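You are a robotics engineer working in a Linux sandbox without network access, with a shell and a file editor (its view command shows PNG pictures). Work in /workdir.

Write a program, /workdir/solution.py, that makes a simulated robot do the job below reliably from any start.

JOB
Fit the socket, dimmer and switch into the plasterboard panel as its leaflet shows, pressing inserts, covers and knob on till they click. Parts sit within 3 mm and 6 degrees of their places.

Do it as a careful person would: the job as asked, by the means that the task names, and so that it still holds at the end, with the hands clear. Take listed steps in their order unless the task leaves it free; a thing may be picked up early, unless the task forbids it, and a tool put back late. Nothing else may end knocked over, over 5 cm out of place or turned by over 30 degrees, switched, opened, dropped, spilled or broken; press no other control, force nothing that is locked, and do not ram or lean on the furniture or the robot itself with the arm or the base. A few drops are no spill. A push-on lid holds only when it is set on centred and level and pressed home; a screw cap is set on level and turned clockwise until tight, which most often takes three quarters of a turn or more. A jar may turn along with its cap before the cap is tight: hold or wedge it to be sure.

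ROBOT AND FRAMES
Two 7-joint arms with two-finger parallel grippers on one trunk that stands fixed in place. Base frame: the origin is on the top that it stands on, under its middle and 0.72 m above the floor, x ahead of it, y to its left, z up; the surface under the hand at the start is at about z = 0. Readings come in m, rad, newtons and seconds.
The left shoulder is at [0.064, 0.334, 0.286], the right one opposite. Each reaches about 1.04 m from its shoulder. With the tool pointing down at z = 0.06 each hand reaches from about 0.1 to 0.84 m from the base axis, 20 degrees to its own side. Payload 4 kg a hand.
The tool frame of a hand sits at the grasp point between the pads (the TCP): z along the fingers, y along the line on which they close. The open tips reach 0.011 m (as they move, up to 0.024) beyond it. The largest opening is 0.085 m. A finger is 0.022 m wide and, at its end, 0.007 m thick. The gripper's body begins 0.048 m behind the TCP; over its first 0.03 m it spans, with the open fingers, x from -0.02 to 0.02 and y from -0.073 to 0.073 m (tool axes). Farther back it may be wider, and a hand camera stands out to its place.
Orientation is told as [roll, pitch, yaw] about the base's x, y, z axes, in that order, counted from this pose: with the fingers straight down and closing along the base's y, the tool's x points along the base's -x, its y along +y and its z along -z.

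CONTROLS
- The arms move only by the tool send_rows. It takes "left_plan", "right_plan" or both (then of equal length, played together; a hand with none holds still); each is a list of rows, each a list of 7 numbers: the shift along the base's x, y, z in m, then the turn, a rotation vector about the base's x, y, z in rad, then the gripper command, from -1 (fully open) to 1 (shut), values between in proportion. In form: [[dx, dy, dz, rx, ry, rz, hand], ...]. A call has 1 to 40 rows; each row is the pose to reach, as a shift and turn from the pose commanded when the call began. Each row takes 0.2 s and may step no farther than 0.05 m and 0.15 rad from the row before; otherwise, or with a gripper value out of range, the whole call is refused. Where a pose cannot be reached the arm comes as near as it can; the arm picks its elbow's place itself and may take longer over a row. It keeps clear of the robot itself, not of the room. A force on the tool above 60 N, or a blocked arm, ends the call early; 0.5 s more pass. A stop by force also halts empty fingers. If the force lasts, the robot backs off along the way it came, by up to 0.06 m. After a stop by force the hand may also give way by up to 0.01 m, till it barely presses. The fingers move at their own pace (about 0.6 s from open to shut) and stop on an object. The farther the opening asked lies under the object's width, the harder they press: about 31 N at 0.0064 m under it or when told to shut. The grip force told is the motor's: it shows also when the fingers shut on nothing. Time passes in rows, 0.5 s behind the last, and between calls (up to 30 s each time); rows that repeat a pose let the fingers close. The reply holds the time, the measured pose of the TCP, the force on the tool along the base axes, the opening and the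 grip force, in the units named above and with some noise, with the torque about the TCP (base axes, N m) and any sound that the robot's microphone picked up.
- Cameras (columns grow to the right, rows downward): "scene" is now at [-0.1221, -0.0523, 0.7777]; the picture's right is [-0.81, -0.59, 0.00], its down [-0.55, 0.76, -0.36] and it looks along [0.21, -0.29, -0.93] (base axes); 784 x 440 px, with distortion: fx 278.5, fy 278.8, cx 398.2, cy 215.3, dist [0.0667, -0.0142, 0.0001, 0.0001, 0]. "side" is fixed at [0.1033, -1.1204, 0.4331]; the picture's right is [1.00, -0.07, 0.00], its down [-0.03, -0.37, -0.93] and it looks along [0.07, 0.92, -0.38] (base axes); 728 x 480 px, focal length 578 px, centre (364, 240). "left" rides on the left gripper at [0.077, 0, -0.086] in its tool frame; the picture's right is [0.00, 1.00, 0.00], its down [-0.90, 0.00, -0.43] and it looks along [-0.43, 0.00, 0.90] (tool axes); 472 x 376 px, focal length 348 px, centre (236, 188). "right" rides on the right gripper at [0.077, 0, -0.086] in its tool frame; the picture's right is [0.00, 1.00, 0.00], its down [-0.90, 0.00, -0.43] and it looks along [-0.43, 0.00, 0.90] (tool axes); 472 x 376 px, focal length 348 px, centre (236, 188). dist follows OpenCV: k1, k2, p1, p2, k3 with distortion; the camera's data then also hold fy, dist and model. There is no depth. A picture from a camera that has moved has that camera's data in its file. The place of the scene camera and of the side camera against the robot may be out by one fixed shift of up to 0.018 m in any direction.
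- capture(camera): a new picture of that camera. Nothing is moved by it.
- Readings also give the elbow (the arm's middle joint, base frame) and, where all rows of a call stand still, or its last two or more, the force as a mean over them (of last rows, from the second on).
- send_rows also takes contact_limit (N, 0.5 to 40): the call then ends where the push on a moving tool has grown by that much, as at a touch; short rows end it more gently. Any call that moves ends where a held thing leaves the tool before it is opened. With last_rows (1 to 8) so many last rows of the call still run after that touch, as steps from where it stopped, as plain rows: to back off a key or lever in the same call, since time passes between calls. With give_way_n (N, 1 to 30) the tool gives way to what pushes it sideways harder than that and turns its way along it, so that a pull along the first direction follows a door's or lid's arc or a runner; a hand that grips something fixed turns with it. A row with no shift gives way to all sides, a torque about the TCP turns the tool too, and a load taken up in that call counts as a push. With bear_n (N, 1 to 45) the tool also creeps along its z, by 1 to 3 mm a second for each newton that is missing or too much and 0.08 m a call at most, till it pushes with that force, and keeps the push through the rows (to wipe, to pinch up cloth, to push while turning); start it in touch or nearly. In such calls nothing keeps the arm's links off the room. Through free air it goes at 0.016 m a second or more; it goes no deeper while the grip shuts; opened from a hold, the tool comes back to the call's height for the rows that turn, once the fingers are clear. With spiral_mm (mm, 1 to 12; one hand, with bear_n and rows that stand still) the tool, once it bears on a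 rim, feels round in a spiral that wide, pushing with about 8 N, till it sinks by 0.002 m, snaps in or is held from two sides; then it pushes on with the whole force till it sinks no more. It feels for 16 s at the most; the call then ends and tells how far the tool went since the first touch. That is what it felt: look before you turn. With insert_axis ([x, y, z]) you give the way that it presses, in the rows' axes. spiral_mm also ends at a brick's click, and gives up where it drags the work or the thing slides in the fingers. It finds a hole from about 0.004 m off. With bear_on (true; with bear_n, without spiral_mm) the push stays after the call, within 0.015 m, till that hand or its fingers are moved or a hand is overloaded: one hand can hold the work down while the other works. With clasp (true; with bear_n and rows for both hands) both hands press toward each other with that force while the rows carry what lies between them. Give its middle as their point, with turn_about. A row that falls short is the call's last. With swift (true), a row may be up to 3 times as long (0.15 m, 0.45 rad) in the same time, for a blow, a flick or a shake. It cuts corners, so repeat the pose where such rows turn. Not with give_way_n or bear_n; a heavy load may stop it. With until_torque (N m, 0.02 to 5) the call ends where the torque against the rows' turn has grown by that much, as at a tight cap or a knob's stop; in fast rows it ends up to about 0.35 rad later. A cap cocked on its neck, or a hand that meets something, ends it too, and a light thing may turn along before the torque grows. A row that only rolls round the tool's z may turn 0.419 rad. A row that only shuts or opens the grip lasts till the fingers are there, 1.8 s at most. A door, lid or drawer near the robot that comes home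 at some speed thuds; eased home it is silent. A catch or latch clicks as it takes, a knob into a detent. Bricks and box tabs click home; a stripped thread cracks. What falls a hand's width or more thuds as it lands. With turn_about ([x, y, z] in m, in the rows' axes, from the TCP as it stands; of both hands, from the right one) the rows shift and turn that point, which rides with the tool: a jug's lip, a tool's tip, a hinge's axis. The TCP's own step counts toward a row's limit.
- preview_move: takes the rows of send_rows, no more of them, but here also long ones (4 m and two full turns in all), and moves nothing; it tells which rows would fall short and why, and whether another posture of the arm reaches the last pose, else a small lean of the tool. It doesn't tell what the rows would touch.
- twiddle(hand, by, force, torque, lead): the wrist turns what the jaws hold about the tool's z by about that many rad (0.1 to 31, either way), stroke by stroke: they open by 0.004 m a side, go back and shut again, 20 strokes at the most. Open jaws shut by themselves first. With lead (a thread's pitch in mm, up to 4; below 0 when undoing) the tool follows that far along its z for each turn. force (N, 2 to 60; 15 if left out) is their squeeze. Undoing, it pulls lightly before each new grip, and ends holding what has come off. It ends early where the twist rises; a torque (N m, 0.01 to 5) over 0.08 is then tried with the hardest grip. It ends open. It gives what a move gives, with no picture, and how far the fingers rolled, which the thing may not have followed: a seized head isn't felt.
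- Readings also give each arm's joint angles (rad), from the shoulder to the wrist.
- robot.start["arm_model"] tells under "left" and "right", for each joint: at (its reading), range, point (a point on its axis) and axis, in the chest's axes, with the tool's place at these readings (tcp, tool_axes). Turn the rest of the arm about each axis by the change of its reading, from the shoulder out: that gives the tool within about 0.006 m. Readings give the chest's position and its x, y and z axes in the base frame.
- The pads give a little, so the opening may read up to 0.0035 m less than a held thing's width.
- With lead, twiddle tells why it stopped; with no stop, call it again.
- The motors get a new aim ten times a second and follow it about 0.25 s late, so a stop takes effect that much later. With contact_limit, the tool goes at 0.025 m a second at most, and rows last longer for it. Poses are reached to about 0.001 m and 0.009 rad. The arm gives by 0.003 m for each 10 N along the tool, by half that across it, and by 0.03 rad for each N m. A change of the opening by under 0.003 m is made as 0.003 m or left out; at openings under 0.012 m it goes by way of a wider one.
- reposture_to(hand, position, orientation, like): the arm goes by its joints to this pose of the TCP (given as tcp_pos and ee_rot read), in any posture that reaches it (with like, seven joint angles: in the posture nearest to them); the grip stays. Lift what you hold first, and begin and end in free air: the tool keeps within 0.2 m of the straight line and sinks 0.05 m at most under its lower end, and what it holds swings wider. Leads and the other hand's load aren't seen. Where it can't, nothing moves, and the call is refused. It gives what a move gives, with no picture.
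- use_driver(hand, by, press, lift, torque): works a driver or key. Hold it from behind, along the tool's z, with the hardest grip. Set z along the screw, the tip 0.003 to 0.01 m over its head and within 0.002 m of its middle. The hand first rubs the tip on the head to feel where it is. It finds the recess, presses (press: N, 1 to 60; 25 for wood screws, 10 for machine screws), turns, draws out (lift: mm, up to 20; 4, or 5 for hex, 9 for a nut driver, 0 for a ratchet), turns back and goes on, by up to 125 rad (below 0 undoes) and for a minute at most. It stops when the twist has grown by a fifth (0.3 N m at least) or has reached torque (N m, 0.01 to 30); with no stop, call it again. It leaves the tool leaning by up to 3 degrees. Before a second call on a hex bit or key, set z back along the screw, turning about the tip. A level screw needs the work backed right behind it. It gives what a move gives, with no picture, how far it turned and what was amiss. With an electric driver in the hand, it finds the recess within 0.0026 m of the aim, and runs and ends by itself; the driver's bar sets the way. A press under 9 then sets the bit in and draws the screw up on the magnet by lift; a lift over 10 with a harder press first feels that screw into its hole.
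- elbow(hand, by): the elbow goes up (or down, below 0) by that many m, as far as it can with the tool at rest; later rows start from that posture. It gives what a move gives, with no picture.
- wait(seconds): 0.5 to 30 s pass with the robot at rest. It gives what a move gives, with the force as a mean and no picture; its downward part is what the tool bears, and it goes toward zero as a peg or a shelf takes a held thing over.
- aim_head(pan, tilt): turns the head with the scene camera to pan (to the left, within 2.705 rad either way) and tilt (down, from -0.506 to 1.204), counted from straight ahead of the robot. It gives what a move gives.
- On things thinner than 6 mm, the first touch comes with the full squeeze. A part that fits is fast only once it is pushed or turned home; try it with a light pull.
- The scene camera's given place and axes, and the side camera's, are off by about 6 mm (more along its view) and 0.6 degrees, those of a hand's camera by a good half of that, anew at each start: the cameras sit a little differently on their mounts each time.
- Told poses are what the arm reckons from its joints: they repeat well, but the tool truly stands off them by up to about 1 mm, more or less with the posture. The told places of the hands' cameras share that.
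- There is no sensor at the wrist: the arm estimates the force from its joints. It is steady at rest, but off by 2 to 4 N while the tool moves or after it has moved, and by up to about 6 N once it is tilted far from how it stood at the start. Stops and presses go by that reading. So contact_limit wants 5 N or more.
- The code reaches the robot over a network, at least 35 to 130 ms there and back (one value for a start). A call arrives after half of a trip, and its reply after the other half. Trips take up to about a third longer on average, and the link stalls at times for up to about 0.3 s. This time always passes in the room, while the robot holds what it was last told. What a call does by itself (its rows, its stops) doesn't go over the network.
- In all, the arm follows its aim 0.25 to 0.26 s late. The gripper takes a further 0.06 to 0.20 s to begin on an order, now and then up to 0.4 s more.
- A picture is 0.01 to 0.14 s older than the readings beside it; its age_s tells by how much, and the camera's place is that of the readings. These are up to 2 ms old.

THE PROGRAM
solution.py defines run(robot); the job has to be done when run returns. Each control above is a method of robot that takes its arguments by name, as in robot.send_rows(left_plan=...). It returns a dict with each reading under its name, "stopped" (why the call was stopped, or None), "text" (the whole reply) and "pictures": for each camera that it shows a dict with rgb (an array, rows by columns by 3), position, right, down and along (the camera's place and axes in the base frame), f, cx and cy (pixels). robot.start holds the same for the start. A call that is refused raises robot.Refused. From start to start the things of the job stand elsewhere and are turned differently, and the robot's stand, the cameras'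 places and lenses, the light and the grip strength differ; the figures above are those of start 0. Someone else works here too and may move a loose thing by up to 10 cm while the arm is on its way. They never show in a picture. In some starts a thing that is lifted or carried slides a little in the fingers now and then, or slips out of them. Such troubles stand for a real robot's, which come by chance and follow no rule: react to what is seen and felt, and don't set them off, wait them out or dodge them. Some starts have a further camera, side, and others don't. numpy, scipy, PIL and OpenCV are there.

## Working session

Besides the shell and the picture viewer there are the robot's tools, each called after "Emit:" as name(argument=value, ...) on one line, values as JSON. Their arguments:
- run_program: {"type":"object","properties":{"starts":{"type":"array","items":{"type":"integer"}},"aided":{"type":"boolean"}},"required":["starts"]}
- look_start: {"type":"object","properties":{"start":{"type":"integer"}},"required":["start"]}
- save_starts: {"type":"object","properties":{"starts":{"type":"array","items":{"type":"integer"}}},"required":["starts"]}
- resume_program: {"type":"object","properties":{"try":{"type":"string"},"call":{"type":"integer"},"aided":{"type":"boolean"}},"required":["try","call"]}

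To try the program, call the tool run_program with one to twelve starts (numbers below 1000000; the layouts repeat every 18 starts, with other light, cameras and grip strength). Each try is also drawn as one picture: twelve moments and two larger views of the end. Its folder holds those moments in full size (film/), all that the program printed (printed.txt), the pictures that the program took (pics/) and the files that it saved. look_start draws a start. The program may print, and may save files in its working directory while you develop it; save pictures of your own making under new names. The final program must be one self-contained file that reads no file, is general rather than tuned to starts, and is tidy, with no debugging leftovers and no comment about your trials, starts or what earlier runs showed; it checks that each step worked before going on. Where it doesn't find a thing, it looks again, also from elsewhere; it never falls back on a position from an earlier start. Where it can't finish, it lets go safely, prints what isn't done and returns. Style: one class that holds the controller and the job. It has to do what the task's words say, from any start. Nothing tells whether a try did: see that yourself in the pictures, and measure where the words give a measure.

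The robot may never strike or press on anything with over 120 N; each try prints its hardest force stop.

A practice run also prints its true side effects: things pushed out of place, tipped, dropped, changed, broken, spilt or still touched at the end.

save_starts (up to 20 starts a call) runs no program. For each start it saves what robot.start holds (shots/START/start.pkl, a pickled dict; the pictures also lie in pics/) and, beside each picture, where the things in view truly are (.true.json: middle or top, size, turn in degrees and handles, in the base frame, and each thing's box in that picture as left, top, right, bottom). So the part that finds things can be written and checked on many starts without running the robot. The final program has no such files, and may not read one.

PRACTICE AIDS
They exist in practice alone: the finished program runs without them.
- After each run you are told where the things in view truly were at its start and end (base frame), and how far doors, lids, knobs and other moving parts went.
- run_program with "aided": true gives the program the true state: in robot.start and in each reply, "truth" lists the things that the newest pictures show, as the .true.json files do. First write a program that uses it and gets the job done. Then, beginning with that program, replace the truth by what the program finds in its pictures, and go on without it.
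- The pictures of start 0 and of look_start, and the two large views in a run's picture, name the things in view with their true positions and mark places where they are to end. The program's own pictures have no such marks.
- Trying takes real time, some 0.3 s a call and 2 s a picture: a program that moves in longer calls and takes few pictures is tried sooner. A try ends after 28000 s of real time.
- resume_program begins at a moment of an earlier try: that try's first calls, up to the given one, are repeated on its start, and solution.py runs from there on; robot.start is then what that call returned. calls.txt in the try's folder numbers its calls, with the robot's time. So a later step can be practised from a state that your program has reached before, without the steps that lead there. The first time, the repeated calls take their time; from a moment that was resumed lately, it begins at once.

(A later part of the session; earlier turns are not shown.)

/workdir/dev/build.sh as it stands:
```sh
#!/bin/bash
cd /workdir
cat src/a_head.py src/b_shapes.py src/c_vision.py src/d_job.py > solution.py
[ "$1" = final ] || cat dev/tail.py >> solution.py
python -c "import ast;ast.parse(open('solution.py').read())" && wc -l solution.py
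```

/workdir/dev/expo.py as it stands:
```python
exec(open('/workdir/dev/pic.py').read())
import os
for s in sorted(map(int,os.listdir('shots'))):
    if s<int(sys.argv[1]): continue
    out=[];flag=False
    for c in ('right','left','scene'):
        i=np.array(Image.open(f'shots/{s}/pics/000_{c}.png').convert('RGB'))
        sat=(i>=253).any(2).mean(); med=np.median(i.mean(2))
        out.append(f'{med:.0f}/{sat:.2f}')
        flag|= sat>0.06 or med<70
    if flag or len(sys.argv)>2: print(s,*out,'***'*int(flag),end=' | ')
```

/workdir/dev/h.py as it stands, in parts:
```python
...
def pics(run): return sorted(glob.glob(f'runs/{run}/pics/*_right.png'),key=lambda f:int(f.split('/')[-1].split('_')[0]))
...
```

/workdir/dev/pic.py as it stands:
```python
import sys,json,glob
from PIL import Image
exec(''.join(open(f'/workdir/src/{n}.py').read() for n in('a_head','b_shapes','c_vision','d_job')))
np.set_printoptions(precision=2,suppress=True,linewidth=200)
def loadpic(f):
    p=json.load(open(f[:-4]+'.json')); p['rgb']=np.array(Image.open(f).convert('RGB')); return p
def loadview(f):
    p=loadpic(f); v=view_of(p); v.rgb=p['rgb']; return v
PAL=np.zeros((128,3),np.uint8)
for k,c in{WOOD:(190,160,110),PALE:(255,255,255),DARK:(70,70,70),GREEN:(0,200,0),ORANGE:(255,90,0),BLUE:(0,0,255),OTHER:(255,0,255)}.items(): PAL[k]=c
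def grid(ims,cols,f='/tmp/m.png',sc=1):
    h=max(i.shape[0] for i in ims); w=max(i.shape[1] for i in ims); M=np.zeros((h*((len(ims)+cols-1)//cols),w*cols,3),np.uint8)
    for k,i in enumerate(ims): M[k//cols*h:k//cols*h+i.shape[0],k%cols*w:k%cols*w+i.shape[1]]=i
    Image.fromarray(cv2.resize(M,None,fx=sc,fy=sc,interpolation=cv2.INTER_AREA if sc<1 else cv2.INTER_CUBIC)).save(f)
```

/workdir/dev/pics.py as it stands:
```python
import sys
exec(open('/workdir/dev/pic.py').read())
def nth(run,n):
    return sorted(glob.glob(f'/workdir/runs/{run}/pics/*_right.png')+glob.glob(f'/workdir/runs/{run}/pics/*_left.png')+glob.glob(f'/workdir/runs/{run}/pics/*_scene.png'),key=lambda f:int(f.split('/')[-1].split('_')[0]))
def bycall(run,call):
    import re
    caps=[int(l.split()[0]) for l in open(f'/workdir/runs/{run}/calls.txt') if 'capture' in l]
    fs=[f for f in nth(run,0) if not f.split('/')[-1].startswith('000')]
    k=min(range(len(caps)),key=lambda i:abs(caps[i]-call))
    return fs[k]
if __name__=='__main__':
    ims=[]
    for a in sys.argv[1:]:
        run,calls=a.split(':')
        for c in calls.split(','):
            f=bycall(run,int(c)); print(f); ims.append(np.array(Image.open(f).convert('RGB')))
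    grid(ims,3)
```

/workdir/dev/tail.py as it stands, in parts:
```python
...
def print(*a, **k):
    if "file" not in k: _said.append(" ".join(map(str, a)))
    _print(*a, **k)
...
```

```bash
cd /workdir; python dev/expo.py 0; echo; cat runs/043_start48/printed.txt | head; head -40 runs/043_start48/log.txt | cut -c1-200; python - <<'E'
exec(open('/workdir/dev/h.py').read())
fs=pics('043_start48'); print(len(fs))
ims=[]
for f in [fs[i] for i in (1,4,8)]:
    v=loadview(f); ims+= [v.rgb]
for f in [fs[i] for i in (1,4,8)]:
    v=loadview(f); ims+= [PAL[v.colours&127]]
grid(ims,3)
E
```

```text
2 129/0.00 165/0.09 127/0.00 *** | 6 150/0.01 179/0.16 127/0.01 *** | 9 134/0.00 169/0.11 134/0.02 *** | 15 121/0.00 193/0.29 136/0.01 *** | 22 132/0.02 162/0.12 115/0.00 *** | 24 160/0.01 153/0.04 150/0.09 *** | 30 144/0.03 132/0.00 152/0.06 *** | 48 243/0.72 145/0.00 138/0.01 *** | 54 132/0.00 187/0.16 122/0.00 *** | 63 129/0.00 169/0.09 139/0.02 *** | 1000 173/0.07 137/0.00 130/0.00 *** | 1019 163/0.01 198/0.30 129/0.00 *** | 1024 126/0.00 187/0.19 123/0.00 *** | 1033 123/0.00 155/0.06 140/0.03 *** | 1038 130/0.01 138/0.00 151/0.06 *** | 1042 154/0.00 164/0.03 156/0.08 *** | 1047 147/0.00 174/0.07 141/0.04 *** | 1049 146/0.00 161/0.07 129/0.00 *** | 1051 132/0.01 162/0.14 122/0.00 *** | 
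socket insert: it is out of reach
socket insert: it is out of reach
socket insert: it is out of reach
socket insert: it is out of reach
socket insert: it is out of reach
socket insert: it is out of reach
socket insert: it is out of reach
socket insert: it is out of reach
socket insert: it is out of reach
socket insert: it is out of reach
  travel #1 [340.6 522.  326.3] -145.6 [0.34, 0.6, 0.35, 0.0, 0.0, 0.0] j [ 0.4  0.1  1.1  1.7 -0.1  1.4  0.1]
  travel #2 [ 340.6 -522.   326.3] 145.6 [0.34, -0.6, 0.35, 0.0, 0.0, 0.0] j [-0.7  0.1 -0.1  1.7  0.   1.3 -0. ]
  travel #5 [ 489.8 -297.8  334.8] 180.0 [0.34, 0.09, 0.34, -0.09, 0.3, 0.0] j [-0.3  0.1 -0.4  1.7  0.1  1.  -0.2]
  travel #8 [ 395.7 -102.4  334.8] 180.0 [0.33, 0.75, 0.34, -0.75, 0.3, 0.0] j [ 0.1  0.1 -0.7  1.7  0.3  1.1 -0.9]
  travel #11 [188.5 -38.  334.8] 150.0 [0.34, 1.43, 0.34, -1.95, 0.3, 0.0] j [ 0.9  0.1 -0.6  1.7  0.3  1.5 -2.1]
  travel #14 [ 247.5 -533.2  334.8] 15.0 [0.33, -0.58, 0.34, -2.3, 0.3, 0.0] j [-0.2  0.   0.4  1.8  0.2  1.5 -2.3]
  travel #17 [ 419.6 -462.2  334.8] 105.0 [0.34, -0.13, 0.34, -1.18, 0.3, 0.0] j [-0.   0.1  0.1  1.7  0.3  1.2 -1.2]
calibrated right 5 [ 272.  -297.8    0. ] -90.6 [0. 0. 0.] [0. 0. 0.]
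loose []
  travel #19 [ 340.6 -522.   326.3] 145.6 [0.34, -0.6, 0.35, 0.0, 0.0, 0.0] j [-0.4  0.1  0.3  1.7 -0.   1.4  0. ]
  travel #21 [ 481.1 -227.   326.2] 120.0 [0.56, -0.89, 0.32, -0.15, 0.45, 0.0] j [ 1.1  0.7  0.4  1.  -0.4  1.1  0.3]
  travel #24 [411.8 -74.5 334.8] 120.0 [0.45, -0.82, 0.34, -0.23, 0.3, 0.0] j [ 1.1  0.3  0.5  1.4 -0.3  1.1  0.4]
  travel #27 [224.7 -23.  334.8] 75.0 [0.32, -0.95, 0.34, -0.88, 0.3, 0.0] j [ 1.2  0.   0.2  1.8 -0.3  1.2  1. ]
  travel #30 [  55.1 -158.3  334.8] 75.0 [0.4, -1.52, 0.34, -0.31, 0.3, 0.0] j [ 1.6  0.2  0.1  1.6 -0.1  1.1  0.4]
  infeasible [[0.61, -1.59, 0.34, 0.02, 0.3, 0.0]] row 4: the arm would meet the other arm; short by 0.012 m and 0.017 rad; no clear posture reaches the last pose from her
  infeasible [[0.62, -1.54, 0.34, -0.29, 0.3, 0.0]] row 4: the arm would meet the other arm; short by 0.009 m and 0.0 rad; no clear posture reaches the last pose from here)
  infeasible [[0.62, -1.64, 0.34, 0.34, 0.3, 0.0]] row 4: the arm would meet the other arm; short by 0.017 m and 0.035 rad; no clear posture reaches the last pose from her
  infeasible [[0.52, -1.6, 0.32, 0.03, 0.45, 0.0]] row 5: the arm would meet the other arm; short by 0.03 m and 0.052 rad; no clear posture reaches the last pose from here
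  infeasible [[0.53, -1.49, 0.32, -0.34, 0.45, 0.0]] row 5: the arm would meet the other arm; short by 0.032 m and 0.035 rad; no clear posture reaches the last pose from her
  infeasible [[0.59, -1.3, 0.28, -0.27, 0.6, 0.0]] row 6: the arm would meet the other arm; short by 0.04 m and 0.052 rad; another posture of the arm reaches the last pose
  infeasible [[0.58, -1.44, 0.28, 0.13, 0.6, 0.0]] row 5: the arm would meet the other arm; short by 0.01 m and 0.017 rad; another posture of the arm reaches the last pose
  infeasible [[0.62, -1.18, 0.28, -0.65, 0.6, 0.0]] row 6: the arm would meet the other arm; short by 0.032 m and 0.035 rad; another posture of the arm reaches the last pos
  infeasible [[0.61, -1.56, 0.28, 0.52, 0.6, 0.0]] row 5: the arm would meet the other arm; short by 0.024 m and 0.07 rad; no clear posture reaches the last pose from here
  travel #42 [ 394.3 -368.   310.3] 105.0 [0.6, -1.07, 0.28, -0.24, 0.6, 0.0] j [ 1.2  0.8  0.2  0.9 -0.4  0.9  0.4]
  travel #45 [ 301.6 -268.3  253.8] -135.0 [0.65, -1.19, 0.28, 1.97, 0.0, 0.0] j [ 1.4  0.9  0.6  0.6 -0.5  1.7 -1.8]
  travel #48 [ 238.8 -278.7  164.9] 150.0 [0.57, -1.4, 0.17, 0.87, 0.3, 0.0] j [ 1.6  0.8  0.5  1.3 -0.1  0.9 -0.7]
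  travel #51 [ 281.1 -264.   254.9] 75.0 [0.56, -1.12, 0.26, -0.71, 0.3, 0.0] j [ 1.1  0.7 -0.1  1.1 -0.2  1.1  0.8]
  travel #54 [ 260.3 -294.7  168.9] -15.0 [0.66, -1.26, 0.19, -2.14, 0.0, 0.0] j [ 1.2  1.  -0.3  0.7  0.3  1.4  2. ]
calibrated left 9 [ 259.9 -280.     0. ] -90.0 [0.8 0.6 0.6] [-2. -2. -7.]
loose [('switch rocker', 413.0, 39.0), ('wall box', 308.0, -41.0), ('wall box', 431.0, -83.0), ('wall box', 143.0, -103.0), ('socket cover', 144.0, 73.0), ('socket insert', 430.0, -489.0), ('switch in
== start ('wall box', 0)
  plan wall box [430.7 -82.8  -0.1] -3.0 cost 0.00 turn 112 lean 0.00 final
  travel #57 [430.8 -82.8 116.8] 109.5 [0.55, -0.84, 0.14, -0.39, -0.0, 0.0] j [ 0.9  0.8  0.2  1.4 -0.1  1.   0.5]
  plan wall box [430.6 -82.8  -0.1] -3.0 cost -0.30 turn 112 lean 0.00 final
  measure True [-0.  -0.2 -0. ] [0. 0. 0.] sup 1.00
  measure True [-0.2  0.1  0.1] [ 0.  0. -0.] sup 0.99
  travel #69 [ 259.9 -209.   126.2] 112.5 [0.57, -1.22, 0.15, 0.04, 0.0, 0.0] j [ 1.3  0.8  0.2  1.3 -0.2  1.1  0.1]
  held  [-0.  -0.3  0.2] [ 1.  2. -0.] sup 0.99 top 0.13
  drift 1 [-0.  -0.3  0.1] [-0. -0. -2.] sup 0.86 n 151
   #72 t=125 {'contact_limit': 7} z=73.3 tip=56.4 F [-0.2, -0.2, 0.0] w 0.0672 the force on the tool changed by as much 
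6Traceback (most recent call last):
  File "<stdin>", line 4, in <module>
IndexError: list index out of range
```

View /tmp/m.png

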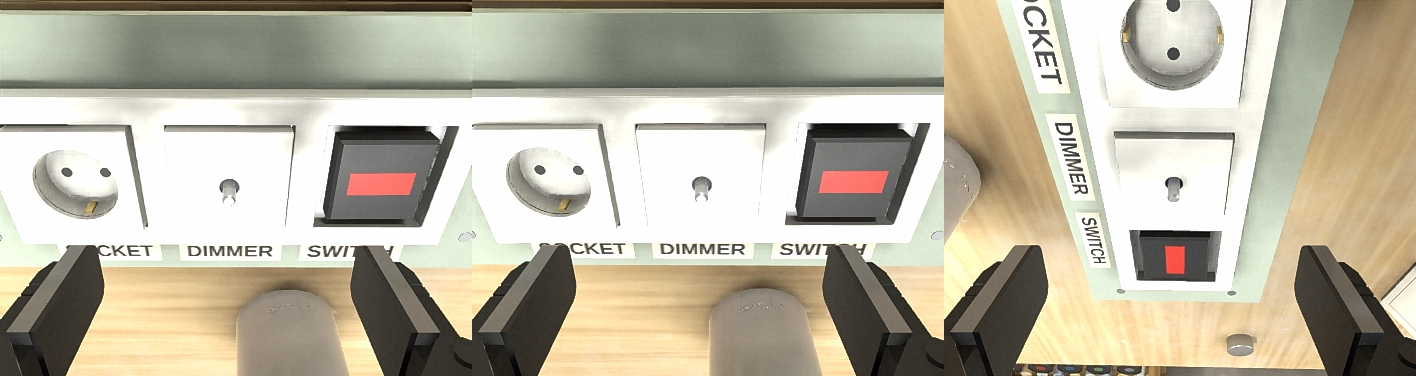

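```bash
cd /workdir && dev/build.sh && wc -l solution.py src/*.py && cat src/a_head.py
```

```text
1792 solution.py
  1792 solution.py
   262 src/a_head.py
   178 src/b_shapes.py
   363 src/c_vision.py
   918 src/d_job.py
  3513 total
"""Fits a socket, a dimmer and a switch into a plasterboard panel.

The order is the leaflet's: wall boxes, inserts, frame, covers, knob.  Things are
found by their colours and then measured by fitting their edges in the pictures.
Lengths are in metres, and poses are 4 x 4 matrices in the base frame.
"""
import contextlib
import functools
import itertools
from collections import namedtuple
from types import SimpleNamespace

import cv2
import numpy as np
from scipy.ndimage import gaussian_filter, map_coordinates
from scipy.optimize import least_squares
from scipy.spatial.transform import Rotation

HANDS = ("left", "right")
WOOD, PALE, DARK, GREEN, ORANGE, BLUE, OTHER, BARE = 1, 2, 4, 8, 16, 32, 64, 128
GREY = PALE | DARK
ANY = 127
BENCH_TINTS = np.linspace((0.03, 0.19, 5.0), (0.29, 0.37, 5.0), 13)

BOARD_TOP = 0.056
PITCH = 0.071
FULL_OPENING = 0.085
WRIST, FOREARM, UPPER_ARM = 0.3096, 0.314, 0.421
CAMERA = np.array([0.077, 0.0, -0.086])
DOWN = np.diag([-1.0, 1.0, -1.0, 1.0])
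LEANS = (0.0, *np.outer((0.07, 0.14, 0.21, 0.28, 0.35, 0.48, 0.6), (-1, 1)).flat)
STEEP_LEANS = np.arange(-12, 13) * 0.115
HOVER = 0.065
ATTEMPTS = 20
PARKED = (-0.6, 0.1, 0.0, 1.7, 0.0, 1.35, 0.0)

# How far a part may be off, along and about three axes, when its edges are fitted.
FIRM = (0.0015, 0.0005, 0.001, 0.005, 0.02, 0.01)
SLID = (0.006, 0.001, 0.006, 0.02, 0.15, 0.03)
SPUN = (0.001, 0.0005, 0.001, 0.005, 0.01, 0.05)
DRIFTED = (0.0007, 0.0007, 0.0002, 0.001, 0.001, 0.004)

CELL = 0.004
MAP_CORNER = np.array([-0.4, -1.1])
MAP_SIZE = (350, 550)
MAP_LEVELS = (0.0, 0.015, 0.03, 0.05, 0.075, 0.1, 0.13, 0.16, 0.2, 0.24)
TALLEST = 0.28
CARRY_LEVELS = (0.06, 0.078, 0.098, 0.115, 0.145, 0.18, 0.23, TALLEST + 0.02)

# A grasp is the tool's pose in the thing's frame.  A final plan's goal is on the panel.
Hold = namedtuple("Hold", "grip lean grasp")
Plan = namedtuple("Plan", "cost part hold goal final")


# Geometry

def wrap(angle, period=2 * np.pi):
    return (angle + period / 2) % period - period / 2


def shifted(x=0.0, y=0.0, z=0.0, yaw=0.0):
    cos, sin = np.cos(yaw), np.sin(yaw)
    return np.array([[cos, -sin, 0, x], [sin, cos, 0, y], [0, 0, 1, z], [0, 0, 0, 1]])


def nudge(step):
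    """The pose made of a shift (first three numbers) and a rotation vector."""
    pose = shifted(*step[:3])
    pose[:3, :3] = Rotation.from_rotvec(step[3:]).as_matrix()
    return pose


def offset(start, end):
    """The shift and the turn, along and about the base's axes, from one pose to another."""
    turn = Rotation.from_matrix(end[:3, :3] @ start[:3, :3].T).as_rotvec()
    return np.r_[end[:3, 3] - start[:3, 3], turn]


def moved(pose, step):
    result = nudge(step) @ pose
    result[:3, 3] = pose[:3, 3] + step[:3]
    return result


def within(start, end, distance, angle):
    step = offset(start, end)
    return np.linalg.norm(step[:3]) < distance and np.linalg.norm(step[3:]) < angle


def apart(point, pose):
    """The level distance between a point and a pose."""
    return np.linalg.norm(point[:2] - pose[:2, 3])


def raised(pose, height):
    return shifted(z=height) @ pose


def tool_pose(point, yaw, lean, roll=0.0):
    """The tool pointing down, but for a lean about the line on which the fingers close."""
    return shifted(*point, yaw) @ nudge([0, 0, 0, roll, 0, 0]) @ nudge([0, 0, 0, 0, lean, 0]) @ DOWN


def backed(tool, distance):
    return tool @ shifted(z=-distance)


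def carried(pose, points):
    return points @ pose[:3, :3].T + pose[:3, 3]


def heading(pose):
    return np.arctan2(-pose[0, 1], pose[1, 1])


def circle(diameter, x=0.0, y=0.0, corners=24):
    angles = np.arange(corners) * 2 * np.pi / corners
    return np.c_[np.cos(angles), np.sin(angles)] * diameter / 2 + (x, y)


def rectangle(length, width=None, x=0.0, y=0.0):
    half = np.array([length, width or length]) / 2
    return np.array([[-1, -1], [1, -1], [1, 1], [-1, 1]]) * half + (x, y)


def rim(outline, z, spacing=0.003):
    """Points along an outline at a height, each followed by its tangent."""
    rows = []
    for start, end in zip(outline, np.roll(outline, -1, axis=0)):
        length = np.linalg.norm(end - start)
        count = max(1, round(length / spacing))
        for share in (np.arange(count) + 0.5) / count:
            rows.append([*(start + share * (end - start)), z, *((end - start) / length), 0])
    return np.array(rows)


def strokes(edges, length):
    """For points with tangents, the two ends of a short line through each."""
    return edges[:, None, :3] + edges[:, None, 3:] * [[-length / 2], [length / 2]]


def dots(outline, z, spacing=0.012):
    return rim(outline, z, spacing)[:, :3]


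def ring(diameter, z, count=8, x=0.0):
    return np.c_[circle(diameter, x, corners=count), np.full(count, z)]


def skin(solids):
    """Points along the upper and lower edges of prisms."""
    return np.vstack([dots(outline, z, 0.008) for outline, *ends in solids for z in ends])


def lattice(steps, heights):
    return np.array(list(itertools.product(steps, steps, heights)))


def corners(solid):
    outline, bottom, top = solid
    return np.array([[*corner, z] for corner in outline for z in (bottom, top)])


def hidden(points, eye, pose, solid):
    """Which of the points a convex prism hides from the eye."""
    outline, bottom, top = solid
    sides = np.roll(outline, -1, axis=0) - outline
    normals = np.c_[sides[:, 1], -sides[:, 0]] / np.linalg.norm(sides, axis=1, keepdims=True)
    limits = np.r_[(normals * outline).sum(axis=1), top, -bottom] - 0.0004
    normals = np.r_[np.c_[normals, np.zeros(len(normals))], [[0, 0, 1], [0, 0, -1]]]
    back = np.linalg.inv(pose)
    start = carried(back, points) @ normals.T - limits
    rate = carried(back, eye) @ normals.T - limits - start
    crossing = -start / np.where(np.abs(rate) < 1e-9, 1e-9, rate)
    enters = np.where(rate < 0, crossing, 0).max(axis=1)
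    return enters < np.where(rate < 0, 1, crossing).min(axis=1)


def fingertip(opening):
    """How far the fingertips reach beyond the TCP."""
    return np.sqrt(0.0571 ** 2 - (opening / 2 - 0.0049) ** 2) - 0.0325


def finger_solids(opening):
    """The pads and knuckles, in the tool frame."""
    tip = fingertip(opening)
    pieces = ((0.022, 0.008, 0.0, 0.019), (0.022, 0.014, 0.019, 0.038),
              (0.038, 0.033, 0.038, 0.07))
    return [(rectangle(wide, thick, y=side * (opening + thick) / 2), tip - far, tip - near)
            for wide, thick, near, far in pieces for side in (-1, 1)]


@functools.lru_cache(None)
def hand_points(opening):
    """Points on the fingers, the gripper, its camera and the wrist, in the tool frame."""
    return skin([*finger_solids(opening),
                 (rectangle(0.04, max(opening + 0.062, 0.125)), -0.1, -0.048),
                 (rectangle(0.1, 0.09, x=-0.01), -0.16, -0.075),
                 (rectangle(0.04, x=0.08), -0.12, -0.078),
                 (rectangle(0.09, x=0.045), -0.17, -0.13),
                 (circle(0.1, corners=12), -0.25, -0.2),
                 (circle(0.14, corners=12), -0.35, -0.3)])


def wrist_radii(rise):
    """The nearest to the shoulder and the farthest that the wrist goes at ease, at that rise."""
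    folded = max(0.258 ** 2 - rise ** 2, 0) ** 0.5
    upright = max(FOREARM ** 2 - (UPPER_ARM - rise) ** 2, 0) ** 0.5 + 0.015
    return max(folded, upright), max(0.71 ** 2 - rise ** 2, 0) ** 0.5


def holds(grips, leans=LEANS):
    """Each grip at each lean."""
    result = []
    for grip, lean in itertools.product(grips, leans):
        tips = tool_pose((0, 0, 0.011 * abs(np.sin(lean))), grip.turn, lean)
        result.append(Hold(grip, lean, grip.frame @ backed(tips, fingertip(grip.width))))
    return result


def resting(form, pose):
    """The pose, raised or lowered till the thing lies on the bench."""
    return raised(pose, -min(carried(pose, corners(solid))[:, 2].min() for solid in form.solids))


def standing(pose):
    """Whether a thing at that pose stands on its feet on the bench."""
    return pose[2, 2] > 0.998 and pose[2, 3] < 0.003


def middle_of(form, pose):
    return pose @ shifted(z=form.height / 2)


def cells(points):
    indices = np.rint((points[..., :2] - MAP_CORNER) / CELL).astype(int)
    return indices.clip(0, np.array(MAP_SIZE) - 1)


def height_at(heights, points):
    return heights[tuple(np.moveaxis(cells(points), -1, 0))]


def disc(radius):
    return cv2.getStructuringElement(cv2.MORPH_ELLIPSE, (2 * round(radius / CELL) + 1,) * 2)


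def relief(parts):
    """The map of the heights of these parts."""
    prisms = [carried(part.pose, corners(solid)) for part in parts for solid in part.form.solids]
    heights = np.zeros(MAP_SIZE, np.float32)
    for prism in sorted(prisms, key=lambda prism: prism[:, 2].max()):
        outline = cv2.convexHull(np.int32(cells(prism)[:, ::-1]))
        cv2.fillConvexPoly(heights, outline, float(prism[:, 2].max()))
    return heights


def clearance(heights, points):
    """How far the lowest of the points stays above a map of heights."""
    return (points[:, 2] - height_at(heights, points)).min()
```

```bash
cd /workdir && cat src/d_job.py | head -520
```

```text
class Fitter:
    """Drives the robot and does the job.  A step that goes wrong raises RuntimeError."""

    def __init__(self, robot):
        self.robot = robot
        self.readings = dict(robot.start)
        self.shoulders = {hand: np.array([*robot.start["arm_model"][hand]["point"][0][:2],
                                          robot.start["chest position"][2]]) for hand in HANDS}
        self.hand = self.aim = self.panel = self.held = self.lost = None
        self.gap = FULL_OPENING
        self.sounds = ""
        self.mount = np.eye(4)
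        self.tints = {hand: [] for hand in HANDS}
        self.skyline = np.full(MAP_SIZE, TALLEST, np.float32)
        self.loose, self.fitted, self.unchecked = [], [], []
        self.failed_grasps, self.phantoms = [], []

    # The arm

    def call(self, control, **arguments):
        reply = control(**arguments)
        self.readings.update(reply)
        self.sounds += str(reply.get("heard") or "")
        return reply

    def tool(self):
        turn = Rotation.from_euler("xyz", self.readings[f"{self.hand}_ee_rot"]).as_rotvec()
        return nudge([*self.readings[f"{self.hand}_tcp_pos"], *turn]) @ DOWN

    def joints(self):
        return np.array(self.readings[f"{self.hand}_joint angles"])

    def flipped(self):
        """Whether the wrist has gone over to its other posture, where it has less room to turn."""
        roll, bend = self.joints()[4:6]
        return abs(roll) > np.pi / 2 and bend < 0

    def opening(self):
        return self.readings[f"{self.hand}_opening"]

    def use(self, hand):
        self.hand = hand
        self.aim = self.tool()

    def polar(self, pose):
        """The wrist's radius, bearing and rise from the shoulder; the tool's twist, lean, roll."""
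        x, y, rise = pose[:3, 3] - WRIST * pose[:3, 2] - self.shoulders[self.hand]
        bearing = np.arctan2(y, x)
        return np.array([np.hypot(x, y), bearing, rise, wrap(heading(pose) - bearing - np.pi),
                         np.arctan2(pose[2, 0], -pose[2, 2]), np.arcsin(pose[2, 1])])

    def from_polar(self, radius, bearing, rise, twist, lean=0.0, roll=0.0):
        wrist = carried(shifted(*self.shoulders[self.hand], bearing), np.array([radius, 0, rise]))
        return tool_pose(wrist, bearing + twist + np.pi, lean, roll) @ shifted(z=WRIST)

    def strain(self, pose):
        """How awkward a pose is for the arm; infinite where it is out of reach."""
        if pose[2, 2] > -0.6:
            return np.inf
        radius, bearing, rise, twist, _, roll = self.polar(pose)
        nearest, farthest = wrist_radii(rise)
        spare = min(radius - nearest, farthest - radius)
        if spare < 0 or abs(twist) > 2.65 or abs(bearing) > 2.3:
            return np.inf
        return (8 * max(0.012 - spare, 0) + 0.01 * twist ** 2 + 0.3 * max(abs(twist) - 2.2, 0)
                + 3 * roll ** 2)

    def rows(self, poses):
        """The poses as a plan for the hand, with turns that run on past half a circle."""
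        rows, last = [], np.zeros(3)
        for pose in poses:
            shift, turn = np.split(offset(self.aim, pose), 2)
            other = turn * (1 - 2 * np.pi / max(np.linalg.norm(turn), 1e-6))
            last = min(turn, other, key=lambda way: np.linalg.norm(way - last))
            rows.append([*shift.tolist(), *last.tolist(), 1 - 2 * self.gap / FULL_OPENING])
        return {f"{self.hand}_plan": rows}

    def follow(self, poses, **options):
        """Takes the tool through the poses, and tells whether it got to the last."""
        for first in range(0, len(poses), 40):
            batch = poses[first:first + 40]
            stopped = self.call(self.robot.send_rows, **self.rows(batch), **options)["stopped"]
            arrived = not stopped and within(self.tool(), batch[-1], 0.004, 0.05)
            pushing = not stopped and "contact_limit" in options
            self.aim = batch[-1] if arrived or pushing else self.tool()
            if self.held and ("left the tool" in str(stopped)
                              or self.opening() < self.held.hold.grip.width / 2):
                self.held, self.lost, self.unchecked = None, self.aim, self.open_boxes()
                raise RuntimeError("it slipped out of the fingers")
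            if not arrived:
                return False
        return True

    def straight(self, goal, stride=0.02, **options):
        step = offset(self.aim, goal)
        count = int(max(np.linalg.norm(step[:3]) / stride, np.linalg.norm(step[3:]) / 0.1)) + 1
        poses = [moved(self.aim, step * row / count) for row in range(1, count + 1)]
        return self.follow([*poses, goal], **options)

    def rise(self, height):
        self.straight(raised(self.aim, height), 0.01)

    def lower(self, height, force=7, stride=0.002):
        """Goes straight down to a height, and tells whether it got there without that push."""
        return self.straight(raised(self.aim, height - self.aim[2, 3]), stride, contact_limit=force)

    def line_up(self, goal, point):
        """Goes to a pose nearby, then corrects its yaw and the place of a point on the tool."""
        if not any(self.straight(goal, 0.004, contact_limit=8) for _ in range(2)):
            raise RuntimeError("something is in the way")
        for _ in range(3):
            miss = offset(self.tool() @ point, goal @ point) * (1, 1, 1, 0, 0, 1)
            if np.hypot(*miss[:2]) < 0.00025 and abs(miss[2]) < 0.0006 and abs(miss[5]) < 0.006:
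                return
            self.aim = moved(goal, -0.6 * miss)
            self.straight(goal)

    def set_gap(self, gap):
        self.gap = min(gap, FULL_OPENING)
        self.follow([self.aim, self.aim])

    def leg(self, start, end):
        """Poses, a row apart, between two sets of polar coordinates."""
        count = 1
        while True:
            shares = np.linspace(0, 1, count + 1)
            shares = (shares + shares ** 2 * (3 - 2 * shares)) / 2
            poses = [self.from_polar(*(start + share * (end - start))) for share in shares]
            steps = np.reshape([offset(*pair) for pair in zip(poses, poses[1:])], (-1, 2, 3))
            excess = (np.linalg.norm(steps, axis=2) / (0.04, 0.13)).max()
            if excess < 1:
                return poses[1:]
            count = int(count * excess) + 1

    def crossings(self, start, end):
        """Paths between two sets of polar coordinates: the direct one, then detours."""
        yield self.leg(start, end)
        rise = max(start[2], end[2])
        for radius in (min(start[0], end[0]), 0.33):
            for bearing, attitude in itertools.product((start[1], end[1]), (start[3:], end[3:])):
                corner = np.array([np.clip(radius, *wrist_radii(rise)), bearing, rise, *attitude])
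                yield self.leg(start, corner) + self.leg(corner, end)

    def route(self, start, goal):
        """Poses that lead up, round the shoulder as low as is safe, and down to the goal."""
        points = hand_points(self.opening())
        if self.held:
            points = np.vstack([points, carried(self.held.pose, skin(self.held.form.solids))])
        ends = [self.polar(pose) for pose in (start, goal)]
        tight, roomy = self.obstacles(0.004), self.obstacles(0.016)

        def clear(pose):
            near = any(within(pose, self.from_polar(*top), 0.04, 0.4) for top in tops)
            return clearance(tight if near else roomy, carried(pose, points)) > 0.012

        for level in CARRY_LEVELS:
            tops = [end.copy() for end in ends]
            for top, pose in zip(tops, (start, goal)):
                top[2] += max(level - carried(pose, points)[:, 2].min(), 0)
                top[0] = np.clip(top[0], *wrist_radii(top[2]))
            crossing = next((path for path in self.crossings(*tops) if all(map(clear, path))), None)
            if crossing:
                break
        return [*self.leg(ends[0], tops[0]), *(crossing or self.leg(*tops)),
                *self.leg(tops[1], ends[1]), goal]

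    def travel(self, goal):
        if self.follow(self.route(self.aim, goal)):
            return
        if not self.readings["stopped"]:
            self.rise(max(TALLEST + 0.05 - self.aim[2, 3], 0))
            self.unwind()
            if self.follow(self.route(self.aim, goal)):
                return
        raise RuntimeError("the arm did not get there")

    def feasible(self, poses):
        """Whether the robot says that the arm can go from where it is through these poses."""
        path = [pose for ends in zip([self.aim, *poses], poses) for pose in self.route(*ends)]
        some = path[::-(len(path) // 40 + 1)][::-1]
        reply = self.call(self.robot.preview_move, **self.rows(some))
        return "every row is in reach" in reply["text"]

    def parking_pose(self, lean=0.0):
        bearing = 0.6 * np.sign(self.shoulders[self.hand][1])
        return self.from_polar(0.34, bearing, TALLEST + 0.07, 0, lean)

    def unwind(self):
        """From high up, goes by the joints to the parking pose: elbow up and wrist plain.

        A flipped wrist is first turned back with the tool nearly in line with the forearm.
        """
        poses = [self.parking_pose()]
        if self.flipped():
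            poses.insert(0, self.parking_pose(lean=1.3))
            self.follow(self.leg(self.polar(self.aim), self.polar(poses[0])))
        with contextlib.suppress(self.robot.Refused):
            for pose in poses:
                angles = Rotation.from_matrix((pose @ DOWN)[:3, :3]).as_euler("xyz")
                self.call(self.robot.reposture_to, hand=self.hand, position=pose[:3, 3].tolist(),
                          orientation=angles.tolist(), like=list(PARKED))
        self.aim = self.tool()

    def park(self):
        self.travel(self.parking_pose())
        if abs(self.joints() - PARKED)[1:].max() > 1.2:
            self.unwind()

    # Looking

    def look(self):
        """A view from the hand's camera, with the fingers blanked out."""
        picture = self.call(self.robot.capture, camera=self.hand)["pictures"][self.hand]
        view = view_of(picture, self.tints[self.hand])
        self.tints[self.hand].append(view.tint)
        view.pose = view.told @ self.mount
        fingers = painted(view, SimpleNamespace(solids=finger_solids(self.opening())), self.tool())
        view.colours[cv2.dilate(fingers, np.ones((21, 21))) > 0] = 0
        return view

    def look_at(self, point, distance, lean=0.3, twist=None):
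        """A view of a point from about that far, lean and twist; None if the arm can't give one."""
        heights, points = self.obstacles(0.02), hand_points(FULL_OPENING)
        weight, twist = (0.2, self.polar(self.aim)[3] / 2) if twist is None else (1, twist)
        standoff = shifted(*(np.array([0.33, 0, -0.944]) * distance - CAMERA))
        options = []
        for yaw, tilt in itertools.product(np.arange(24) * np.pi / 12, np.arange(-1, 5) * 0.15):
            pose = tool_pose(point, yaw, tilt) @ standoff
            cost = (self.strain(pose) + 2 * abs(tilt - lean)
                    + weight * abs(self.polar(pose)[3] - twist))
            if cost < np.inf and clearance(heights, carried(pose, points)) > 0.01:
                options.append((cost, pose))
        for _, pose in sorted(options, key=lambda option: option[0])[:5]:
            if self.feasible([pose]):
                self.gap = FULL_OPENING
                self.travel(pose)
                return self.look()
        return None

    def overviews(self):
        """Views of the bench from the head as it stands, then turned, then from the hands."""
        for pan in (None, -1.0, 0.0, 1.0):
            if pan is not None:
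                self.call(self.robot.aim_head, pan=pan, tilt=1.1)
            yield view_of(self.call(self.robot.capture, camera="scene")["pictures"]["scene"])
        for hand, x, y in itertools.product(HANDS, (0.25, 0.5), (0.0, 0.25, 0.5)):
            self.use(hand)
            view = self.look_at((x, y * np.sign(self.shoulders[hand][1]), 0), 0.5)
            self.park()
            if view:
                yield view

    def locate_panel(self, view):
        """Takes a rough pose for the panel from a view, and tells whether the view shows it."""
        for pose in sightings(view, PANEL):
            fit = fit_edges(view, PANEL, pose, (0.006, 0.006, 0.001, 0.001, 0.001, 0.04))
            if fit and fit.support > 0.55:
                self.panel = shifted(*fit.pose[:2, 3], 0, heading(fit.pose))
                return True
        return False

    def round_panel(self, radius, count):
        return np.c_[circle(2 * radius, *self.panel[:2, 3], corners=count), np.zeros(count)]

    def on_panel(self, place):
        return all(abs(carried(np.linalg.inv(self.panel), place)[:2]) < (0.17, 0.08))

    def survey(self):
        """Calibrates the camera and finds the parts round the panel; tells if it could."""
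        requests = [(point, 0.44) for point in self.round_panel(0.25, 7)]
        requests += [(self.panel[:3, 3], *angle) for angle in (
            (0.36, 0.0, 2.2), (0.27, 0.3, 0.8), (0.36, 0.3, -0.8), (0.27, 0.0, -2.2))]
        views = []
        for request in requests:
            view = self.look_at(*request)
            if view:
                carve(self.skyline, view)
                views.append(view)
        self.skyline[:] = TALLEST
        if not self.calibrate(views):
            return False
        for view in views:
            view.pose = view.told @ self.mount
            self.take_stock(view)
        return True

    def calibrate(self, views):
        """Finds the panel's pose and how the camera sits on its mount; tells if it could."""
        def good_fits(panel):
            spread = (0.006, 0.006, 0.005, 0.01, 0.01, 0.025)
            fits = [(view, fit_edges(view, PANEL, panel, spread)) for view in views]
            return panel, [(view, fit) for view, fit in fits
                           if fit and fit.support > 0.6 and len(fit.points) > 80]

        guesses = [pose for view in views for pose in sightings(view, PANEL, most=1)]
        rough, fits = max(map(good_fits, [self.panel, *guesses]),
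                          key=lambda found: sum(len(fit.points) for _, fit in found[1]))
        if len(fits) < 3:
            return False
        scale = np.array([0.005] * 3 + [0.008] * 3 + [0.05, 0.05, 0.2])

        def poses(values):
            return nudge(values[:6]), rough @ shifted(*values[6:8], yaw=values[8])

        def misses(values):
            mount, panel = poses(values)
            return np.concatenate([values / scale, *(misfit(view, fit, panel, view.told @ mount)
                                                     for view, fit in fits)])

        best = least_squares(misses, 0 * scale, x_scale=0.01, loss="soft_l1")
        self.mount, self.panel = poses(best.x)
        return True

    def take_stock(self, view):
        """Brings the map and the list of loose parts up to date with a view."""
        carve(self.skyline, view)
        for part in self.loose:
            colours = colours_at(view, carried(part.pose, part.form.spots[0][0]))
            if standing(part.pose) and np.mean(colours & WOOD) >= 0.7:
                self.forget(part)
        for kind in dict(STEPS[len(self.fitted):]):
            form = SHAPES[kind]
            for fit in detections(view, form):
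                if self.on_panel(fit.pose[:3, 3]):
                    continue
                rivals = [part for part in self.loose if within(part.pose, fit.pose, 0.03, 4)]
                if all(standing(part.pose) and (part.form is form or part.merit < fit.merit)
                       for part in rivals):
                    self.forget(*rivals)
                    self.loose.append(thing(form, fit.pose, fit.merit, view))

    def forget(self, *parts):
        self.loose = [part for part in self.loose if all(part is not gone for gone in parts)]

    def assembly(self):
        """The panel, once it is found, and the parts fitted to it."""
        return [] if self.panel is None else [thing(PANEL, self.panel), *self.fitted]

    def open_boxes(self):
        """The fitted wall boxes that have no insert yet."""
        heights = relief(self.fitted)
        return [part for part in self.fitted if height_at(heights, part.pose[:3, 3]) < 0.06]

    def obstacles(self, margin, without=None):
        """A map of heights, widened by the margin: known things by shape, others as carved."""
        parts = self.assembly() + self.loose
        unknown = np.where(cv2.dilate(relief(parts), disc(0.012)) > 0, 0, self.skyline)
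        unknown = cv2.morphologyEx(unknown, cv2.MORPH_OPEN, disc(0.008))
        known = relief([part for part in parts if part is not without])
        return cv2.dilate(np.maximum(known, unknown), disc(margin))

    def mark_novelty(self, view):
        """Marks each pixel: 1 if it shows something unknown, below 0 if it shows bench or board."""
        known = behind(view, self.obstacles(0.004)) & (painted(view, PLAIN_BOARD, self.panel) == 0)
        for part in [thing(HOLES_AND_LABELS, self.panel), *self.fitted, *self.loose]:
            known |= cv2.dilate(painted(view, part.form, part.pose), np.ones((5, 5))) > 0
        shows = [view.colours & colours > 0 for colours in (BARE | GREEN, WOOD, ANY)]
        view.novelty = np.float32(np.select([shows[0], shows[1], shows[2] & ~known], [-1, -0.2, 1]))

    def new_in(self, view, form):
        """Takes stock from a view, but only returns the poses of new parts of that shape."""
        before = [part.pose for part in self.loose]
        self.take_stock(view)
        new = [part for part in self.loose if part.form is form
               and not any(within(part.pose, old, 0.02, 4) for old in before)]
        self.forget(*new)
        return [part.pose for part in new]

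    def possible(self, part):
        """Whether a part is above the bench, not buried in fitted ones, and none that is known."""
        form, pose = part.form, part.pose
        points = carried(pose, form.edges[:, :3])
        filled = relief([other for other in self.fitted if other.form is not WALL_BOX])
        twins = [other for other in self.fitted + self.loose if other.form.home == form.home
                 and within(middle_of(form, pose), middle_of(form, other.pose), 0.01, 4)]
        return (not twins and resting(form, pose)[2, 3] < pose[2, 3] + 0.004
                and np.mean(points[:, 2] < height_at(filled, points) - 0.003) < 0.5)

    def identify(self, views, form, guesses):
        """The fit to views that the guesses lead to, if it is better than false finds there."""
        known, fits = self.assembly() + self.loose, [thing(form, pose) for pose in guesses]
        for size, count in ((1.0, 10), (0.4, 6), (0.2, 3), (0.1, 1)):
            fits = [fit_views(views, form, fit.pose, size, known) for fit in fits]
            fits = sorted(filter(self.possible, fits), key=lambda fit: fit.merit)[-count:]
        for fit in fits:
            doubts = sum(within(fit.pose, pose, 0.008, 4) for pose in self.phantoms)
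            if fit.merit > 25 + 40 * doubts:
                return thing(form, turned_by_marks(views, form, fit.pose))
        return None

    def study(self, form, point, guesses):
        """Looks at a point from four sides for a part that may lie anyhow; tells if it is there."""
        angles = ((0.0, -1.8), (0.45, -0.8), (0.0, 0.6), (0.45, 1.8))
        views = [view for view in (self.look_at(point, 0.25, *angle) for angle in angles) if view]
        self.park()
        for view in views:
            guesses = guesses + self.new_in(view, form)
            self.mark_novelty(view)
        steps = np.arange(-0.032, 0.033, 0.004)
        likeliest, _ = most_novel(views, form, point + lattice(steps, steps))
        middles = (silhouettes(views, form, likeliest)
                   + tracings(views, form, point, self.assembly() + self.loose))
        part = self.identify(views, form, guesses + lookalikes(form, middles))
        if part:
            self.loose.append(part)
        return bool(part)

    def search(self, form, seat, place):
        """Studies a place if it is on the panel, then the likeliest unknown thing round it."""
        above = place + (0, 0, BOARD_TOP + 0.01 + form.height / 2)
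        if self.on_panel(place) and self.study(form, above, [seat, raised(seat, 0.006)]):
            return
        view = self.look_at(place, 0.38)
        if view is None:
            return
        guesses = self.new_in(view, form)
        self.mark_novelty(view)
        points = place + lattice(np.arange(-0.24, 0.25, 0.008), [0.0])
        points[:, 2] = height_at(relief(self.assembly()), points) + form.height / 2
        point, share = most_novel([view], form, points)
        if guesses or share > 0.2:
            self.study(form, middle_of(form, guesses[0])[:3, 3] if guesses else point, guesses)

    def find(self, form, seat):
        """Looks about, first where a part was lost, till a loose one of that shape is known."""
        if self.lost is not None:
            lost, self.lost = self.lost, None
            self.park()
            self.search(form, seat, lost[:3, 3] * (1, 1, 0))
        gangs = carried(self.panel, np.outer(GANGS, (1, 0, 0)))
        for place in [*self.round_panel(0.22, 7), *gangs, *self.round_panel(0.42, 10),
                      *self.round_panel(0.12, 5), *self.round_panel(0.32, 9)]:
            if any(part.form is form for part in self.loose):
                return
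            self.search(form, seat, place)
        raise LookupError("a part was not found")

    def measure(self, view, part):
        """Corrects the pose of a loose part from a view, and tells whether the view shows it."""
        level = (0.0003, 0.002, 0.002) if standing(part.pose) else (0.0015, 0.02, 0.02)
        spread = (0.002, 0.002, *level, 0.03 if part.form.period else 1e-4)
        fit = fit_edges(view, part.form, part.pose, spread, screens=self.assembly())
        if fit is None or fit.support < 0.55:
            self.forget(part)
            self.phantoms.append(part.pose)
            self.lost = part.pose
            return False
        part.pose, part.view = fit.pose, view
        return True

    def fit_held(self, view, spread):
        """A fit of the part in the fingers; the spread is in the jaws' level axes."""
        tool = self.tool()
        axes = shifted(*carried(tool, np.array([0, 0, fingertip(self.opening())])), heading(tool))
        fit = fit_edges(view, self.held.form, tool @ self.held.pose, spread, axes)
        if fit is None:
            raise RuntimeError("it was not seen in the fingers")
        fit.pose = np.linalg.inv(tool) @ fit.pose
        return fit

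    def drift(self, view, guides, seat, part):
        """The small move from where the guides are thought to be to where a view shows them.

        The part is one that stands in front of them.  With too little in sight, there is no move.
        """
        edges = np.vstack([np.c_[carried(guide.pose, guide.form.edges[:, :3]),
                                 guide.form.edges[:, 3:] @ guide.pose[:3, :3].T]
                           for guide in guides])
        fit = fit_edges(view, SimpleNamespace(edges=edges, solids=(), chamfer=0), np.eye(4),
                        DRIFTED, seat, [*self.assembly(), part])
        return fit.pose if fit and fit.support > 0.6 and len(fit.points) > 60 else np.eye(4)

    # Planning

    def maps(self, without=None):
        return [self.obstacles(margin, without) for margin in (0.0, 0.004, 0.012)]

    def effort(self, tool, maps, gap):
        """A cost for working at a pose: for the arm's reach and for things in the hand's way."""
        hovers = raised(tool, HOVER), backed(tool, HOVER)
        strain = self.strain(tool) + max(map(self.strain, hovers))
        if strain == np.inf:
            return strain
        points = carried(tool, hand_points(min(gap, FULL_OPENING)))
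        depths = np.array([max(-clearance(heights, points), 0) for heights in maps])
        return strain + (depths > 0.001) @ (3, 4, 0.3) + depths @ (40, 20, 2)

    def habit(self, tool):
        """A cost for a grasp that has failed before, and a gain for the one that is at hand."""
        return (2 * sum(within(tool, failed, 0.015, 0.3) for failed in self.failed_grasps)
                - 0.3 * within(self.aim, backed(tool, HOVER), 0.012, 0.2))

    def vacant(self, part, poses, margin=0.024):
        """Those of the poses at which a part would have bare bench under and round it."""
        heights, body = self.obstacles(margin, without=part), skin(part.form.solids)
        return [pose for pose in poses if height_at(heights, carried(pose, body)).max() < 0.01]

    def free_spots(self, part):
        """Poses on the bare bench, in reach and near the panel, where a part can be put down."""
        poses = [shifted(*place, heading(part.pose)) for radius in np.arange(0.12, 0.42, 0.02)
                 for place in self.round_panel(radius, 60)]
        spots = []
        for spot in self.vacant(part, poses, 0.044) + self.vacant(part, poses):
            if (0.28 < apart(self.shoulders[self.hand], spot) < 0.64
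                    and not any(within(spot, other, 0.06, 1) for other in spots)):
                spots.append(spot)
        return spots[:16]

    def plans(self, part, seat):
        """The ways to take a part to its seat or, if all are poor, to a spot for a better grip."""
        form, maps, ways = part.form, self.maps(part), holds(part.form.grips)

        def efforts(pose, play):
            return np.array([self.effort(pose @ hold.grasp, maps, hold.grip.width + play)
                             for hold in ways])

        prices = np.array([1.5 * abs(hold.lean) + 10 * np.hypot(*hold.grip.frame[:2, 3])
                           for hold in ways])
        suits = np.where([hold.grip.seats and abs(hold.lean) < 0.36 for hold in ways], 0, np.inf)
        habits = [self.habit(part.pose @ hold.grasp) for hold in ways]
```

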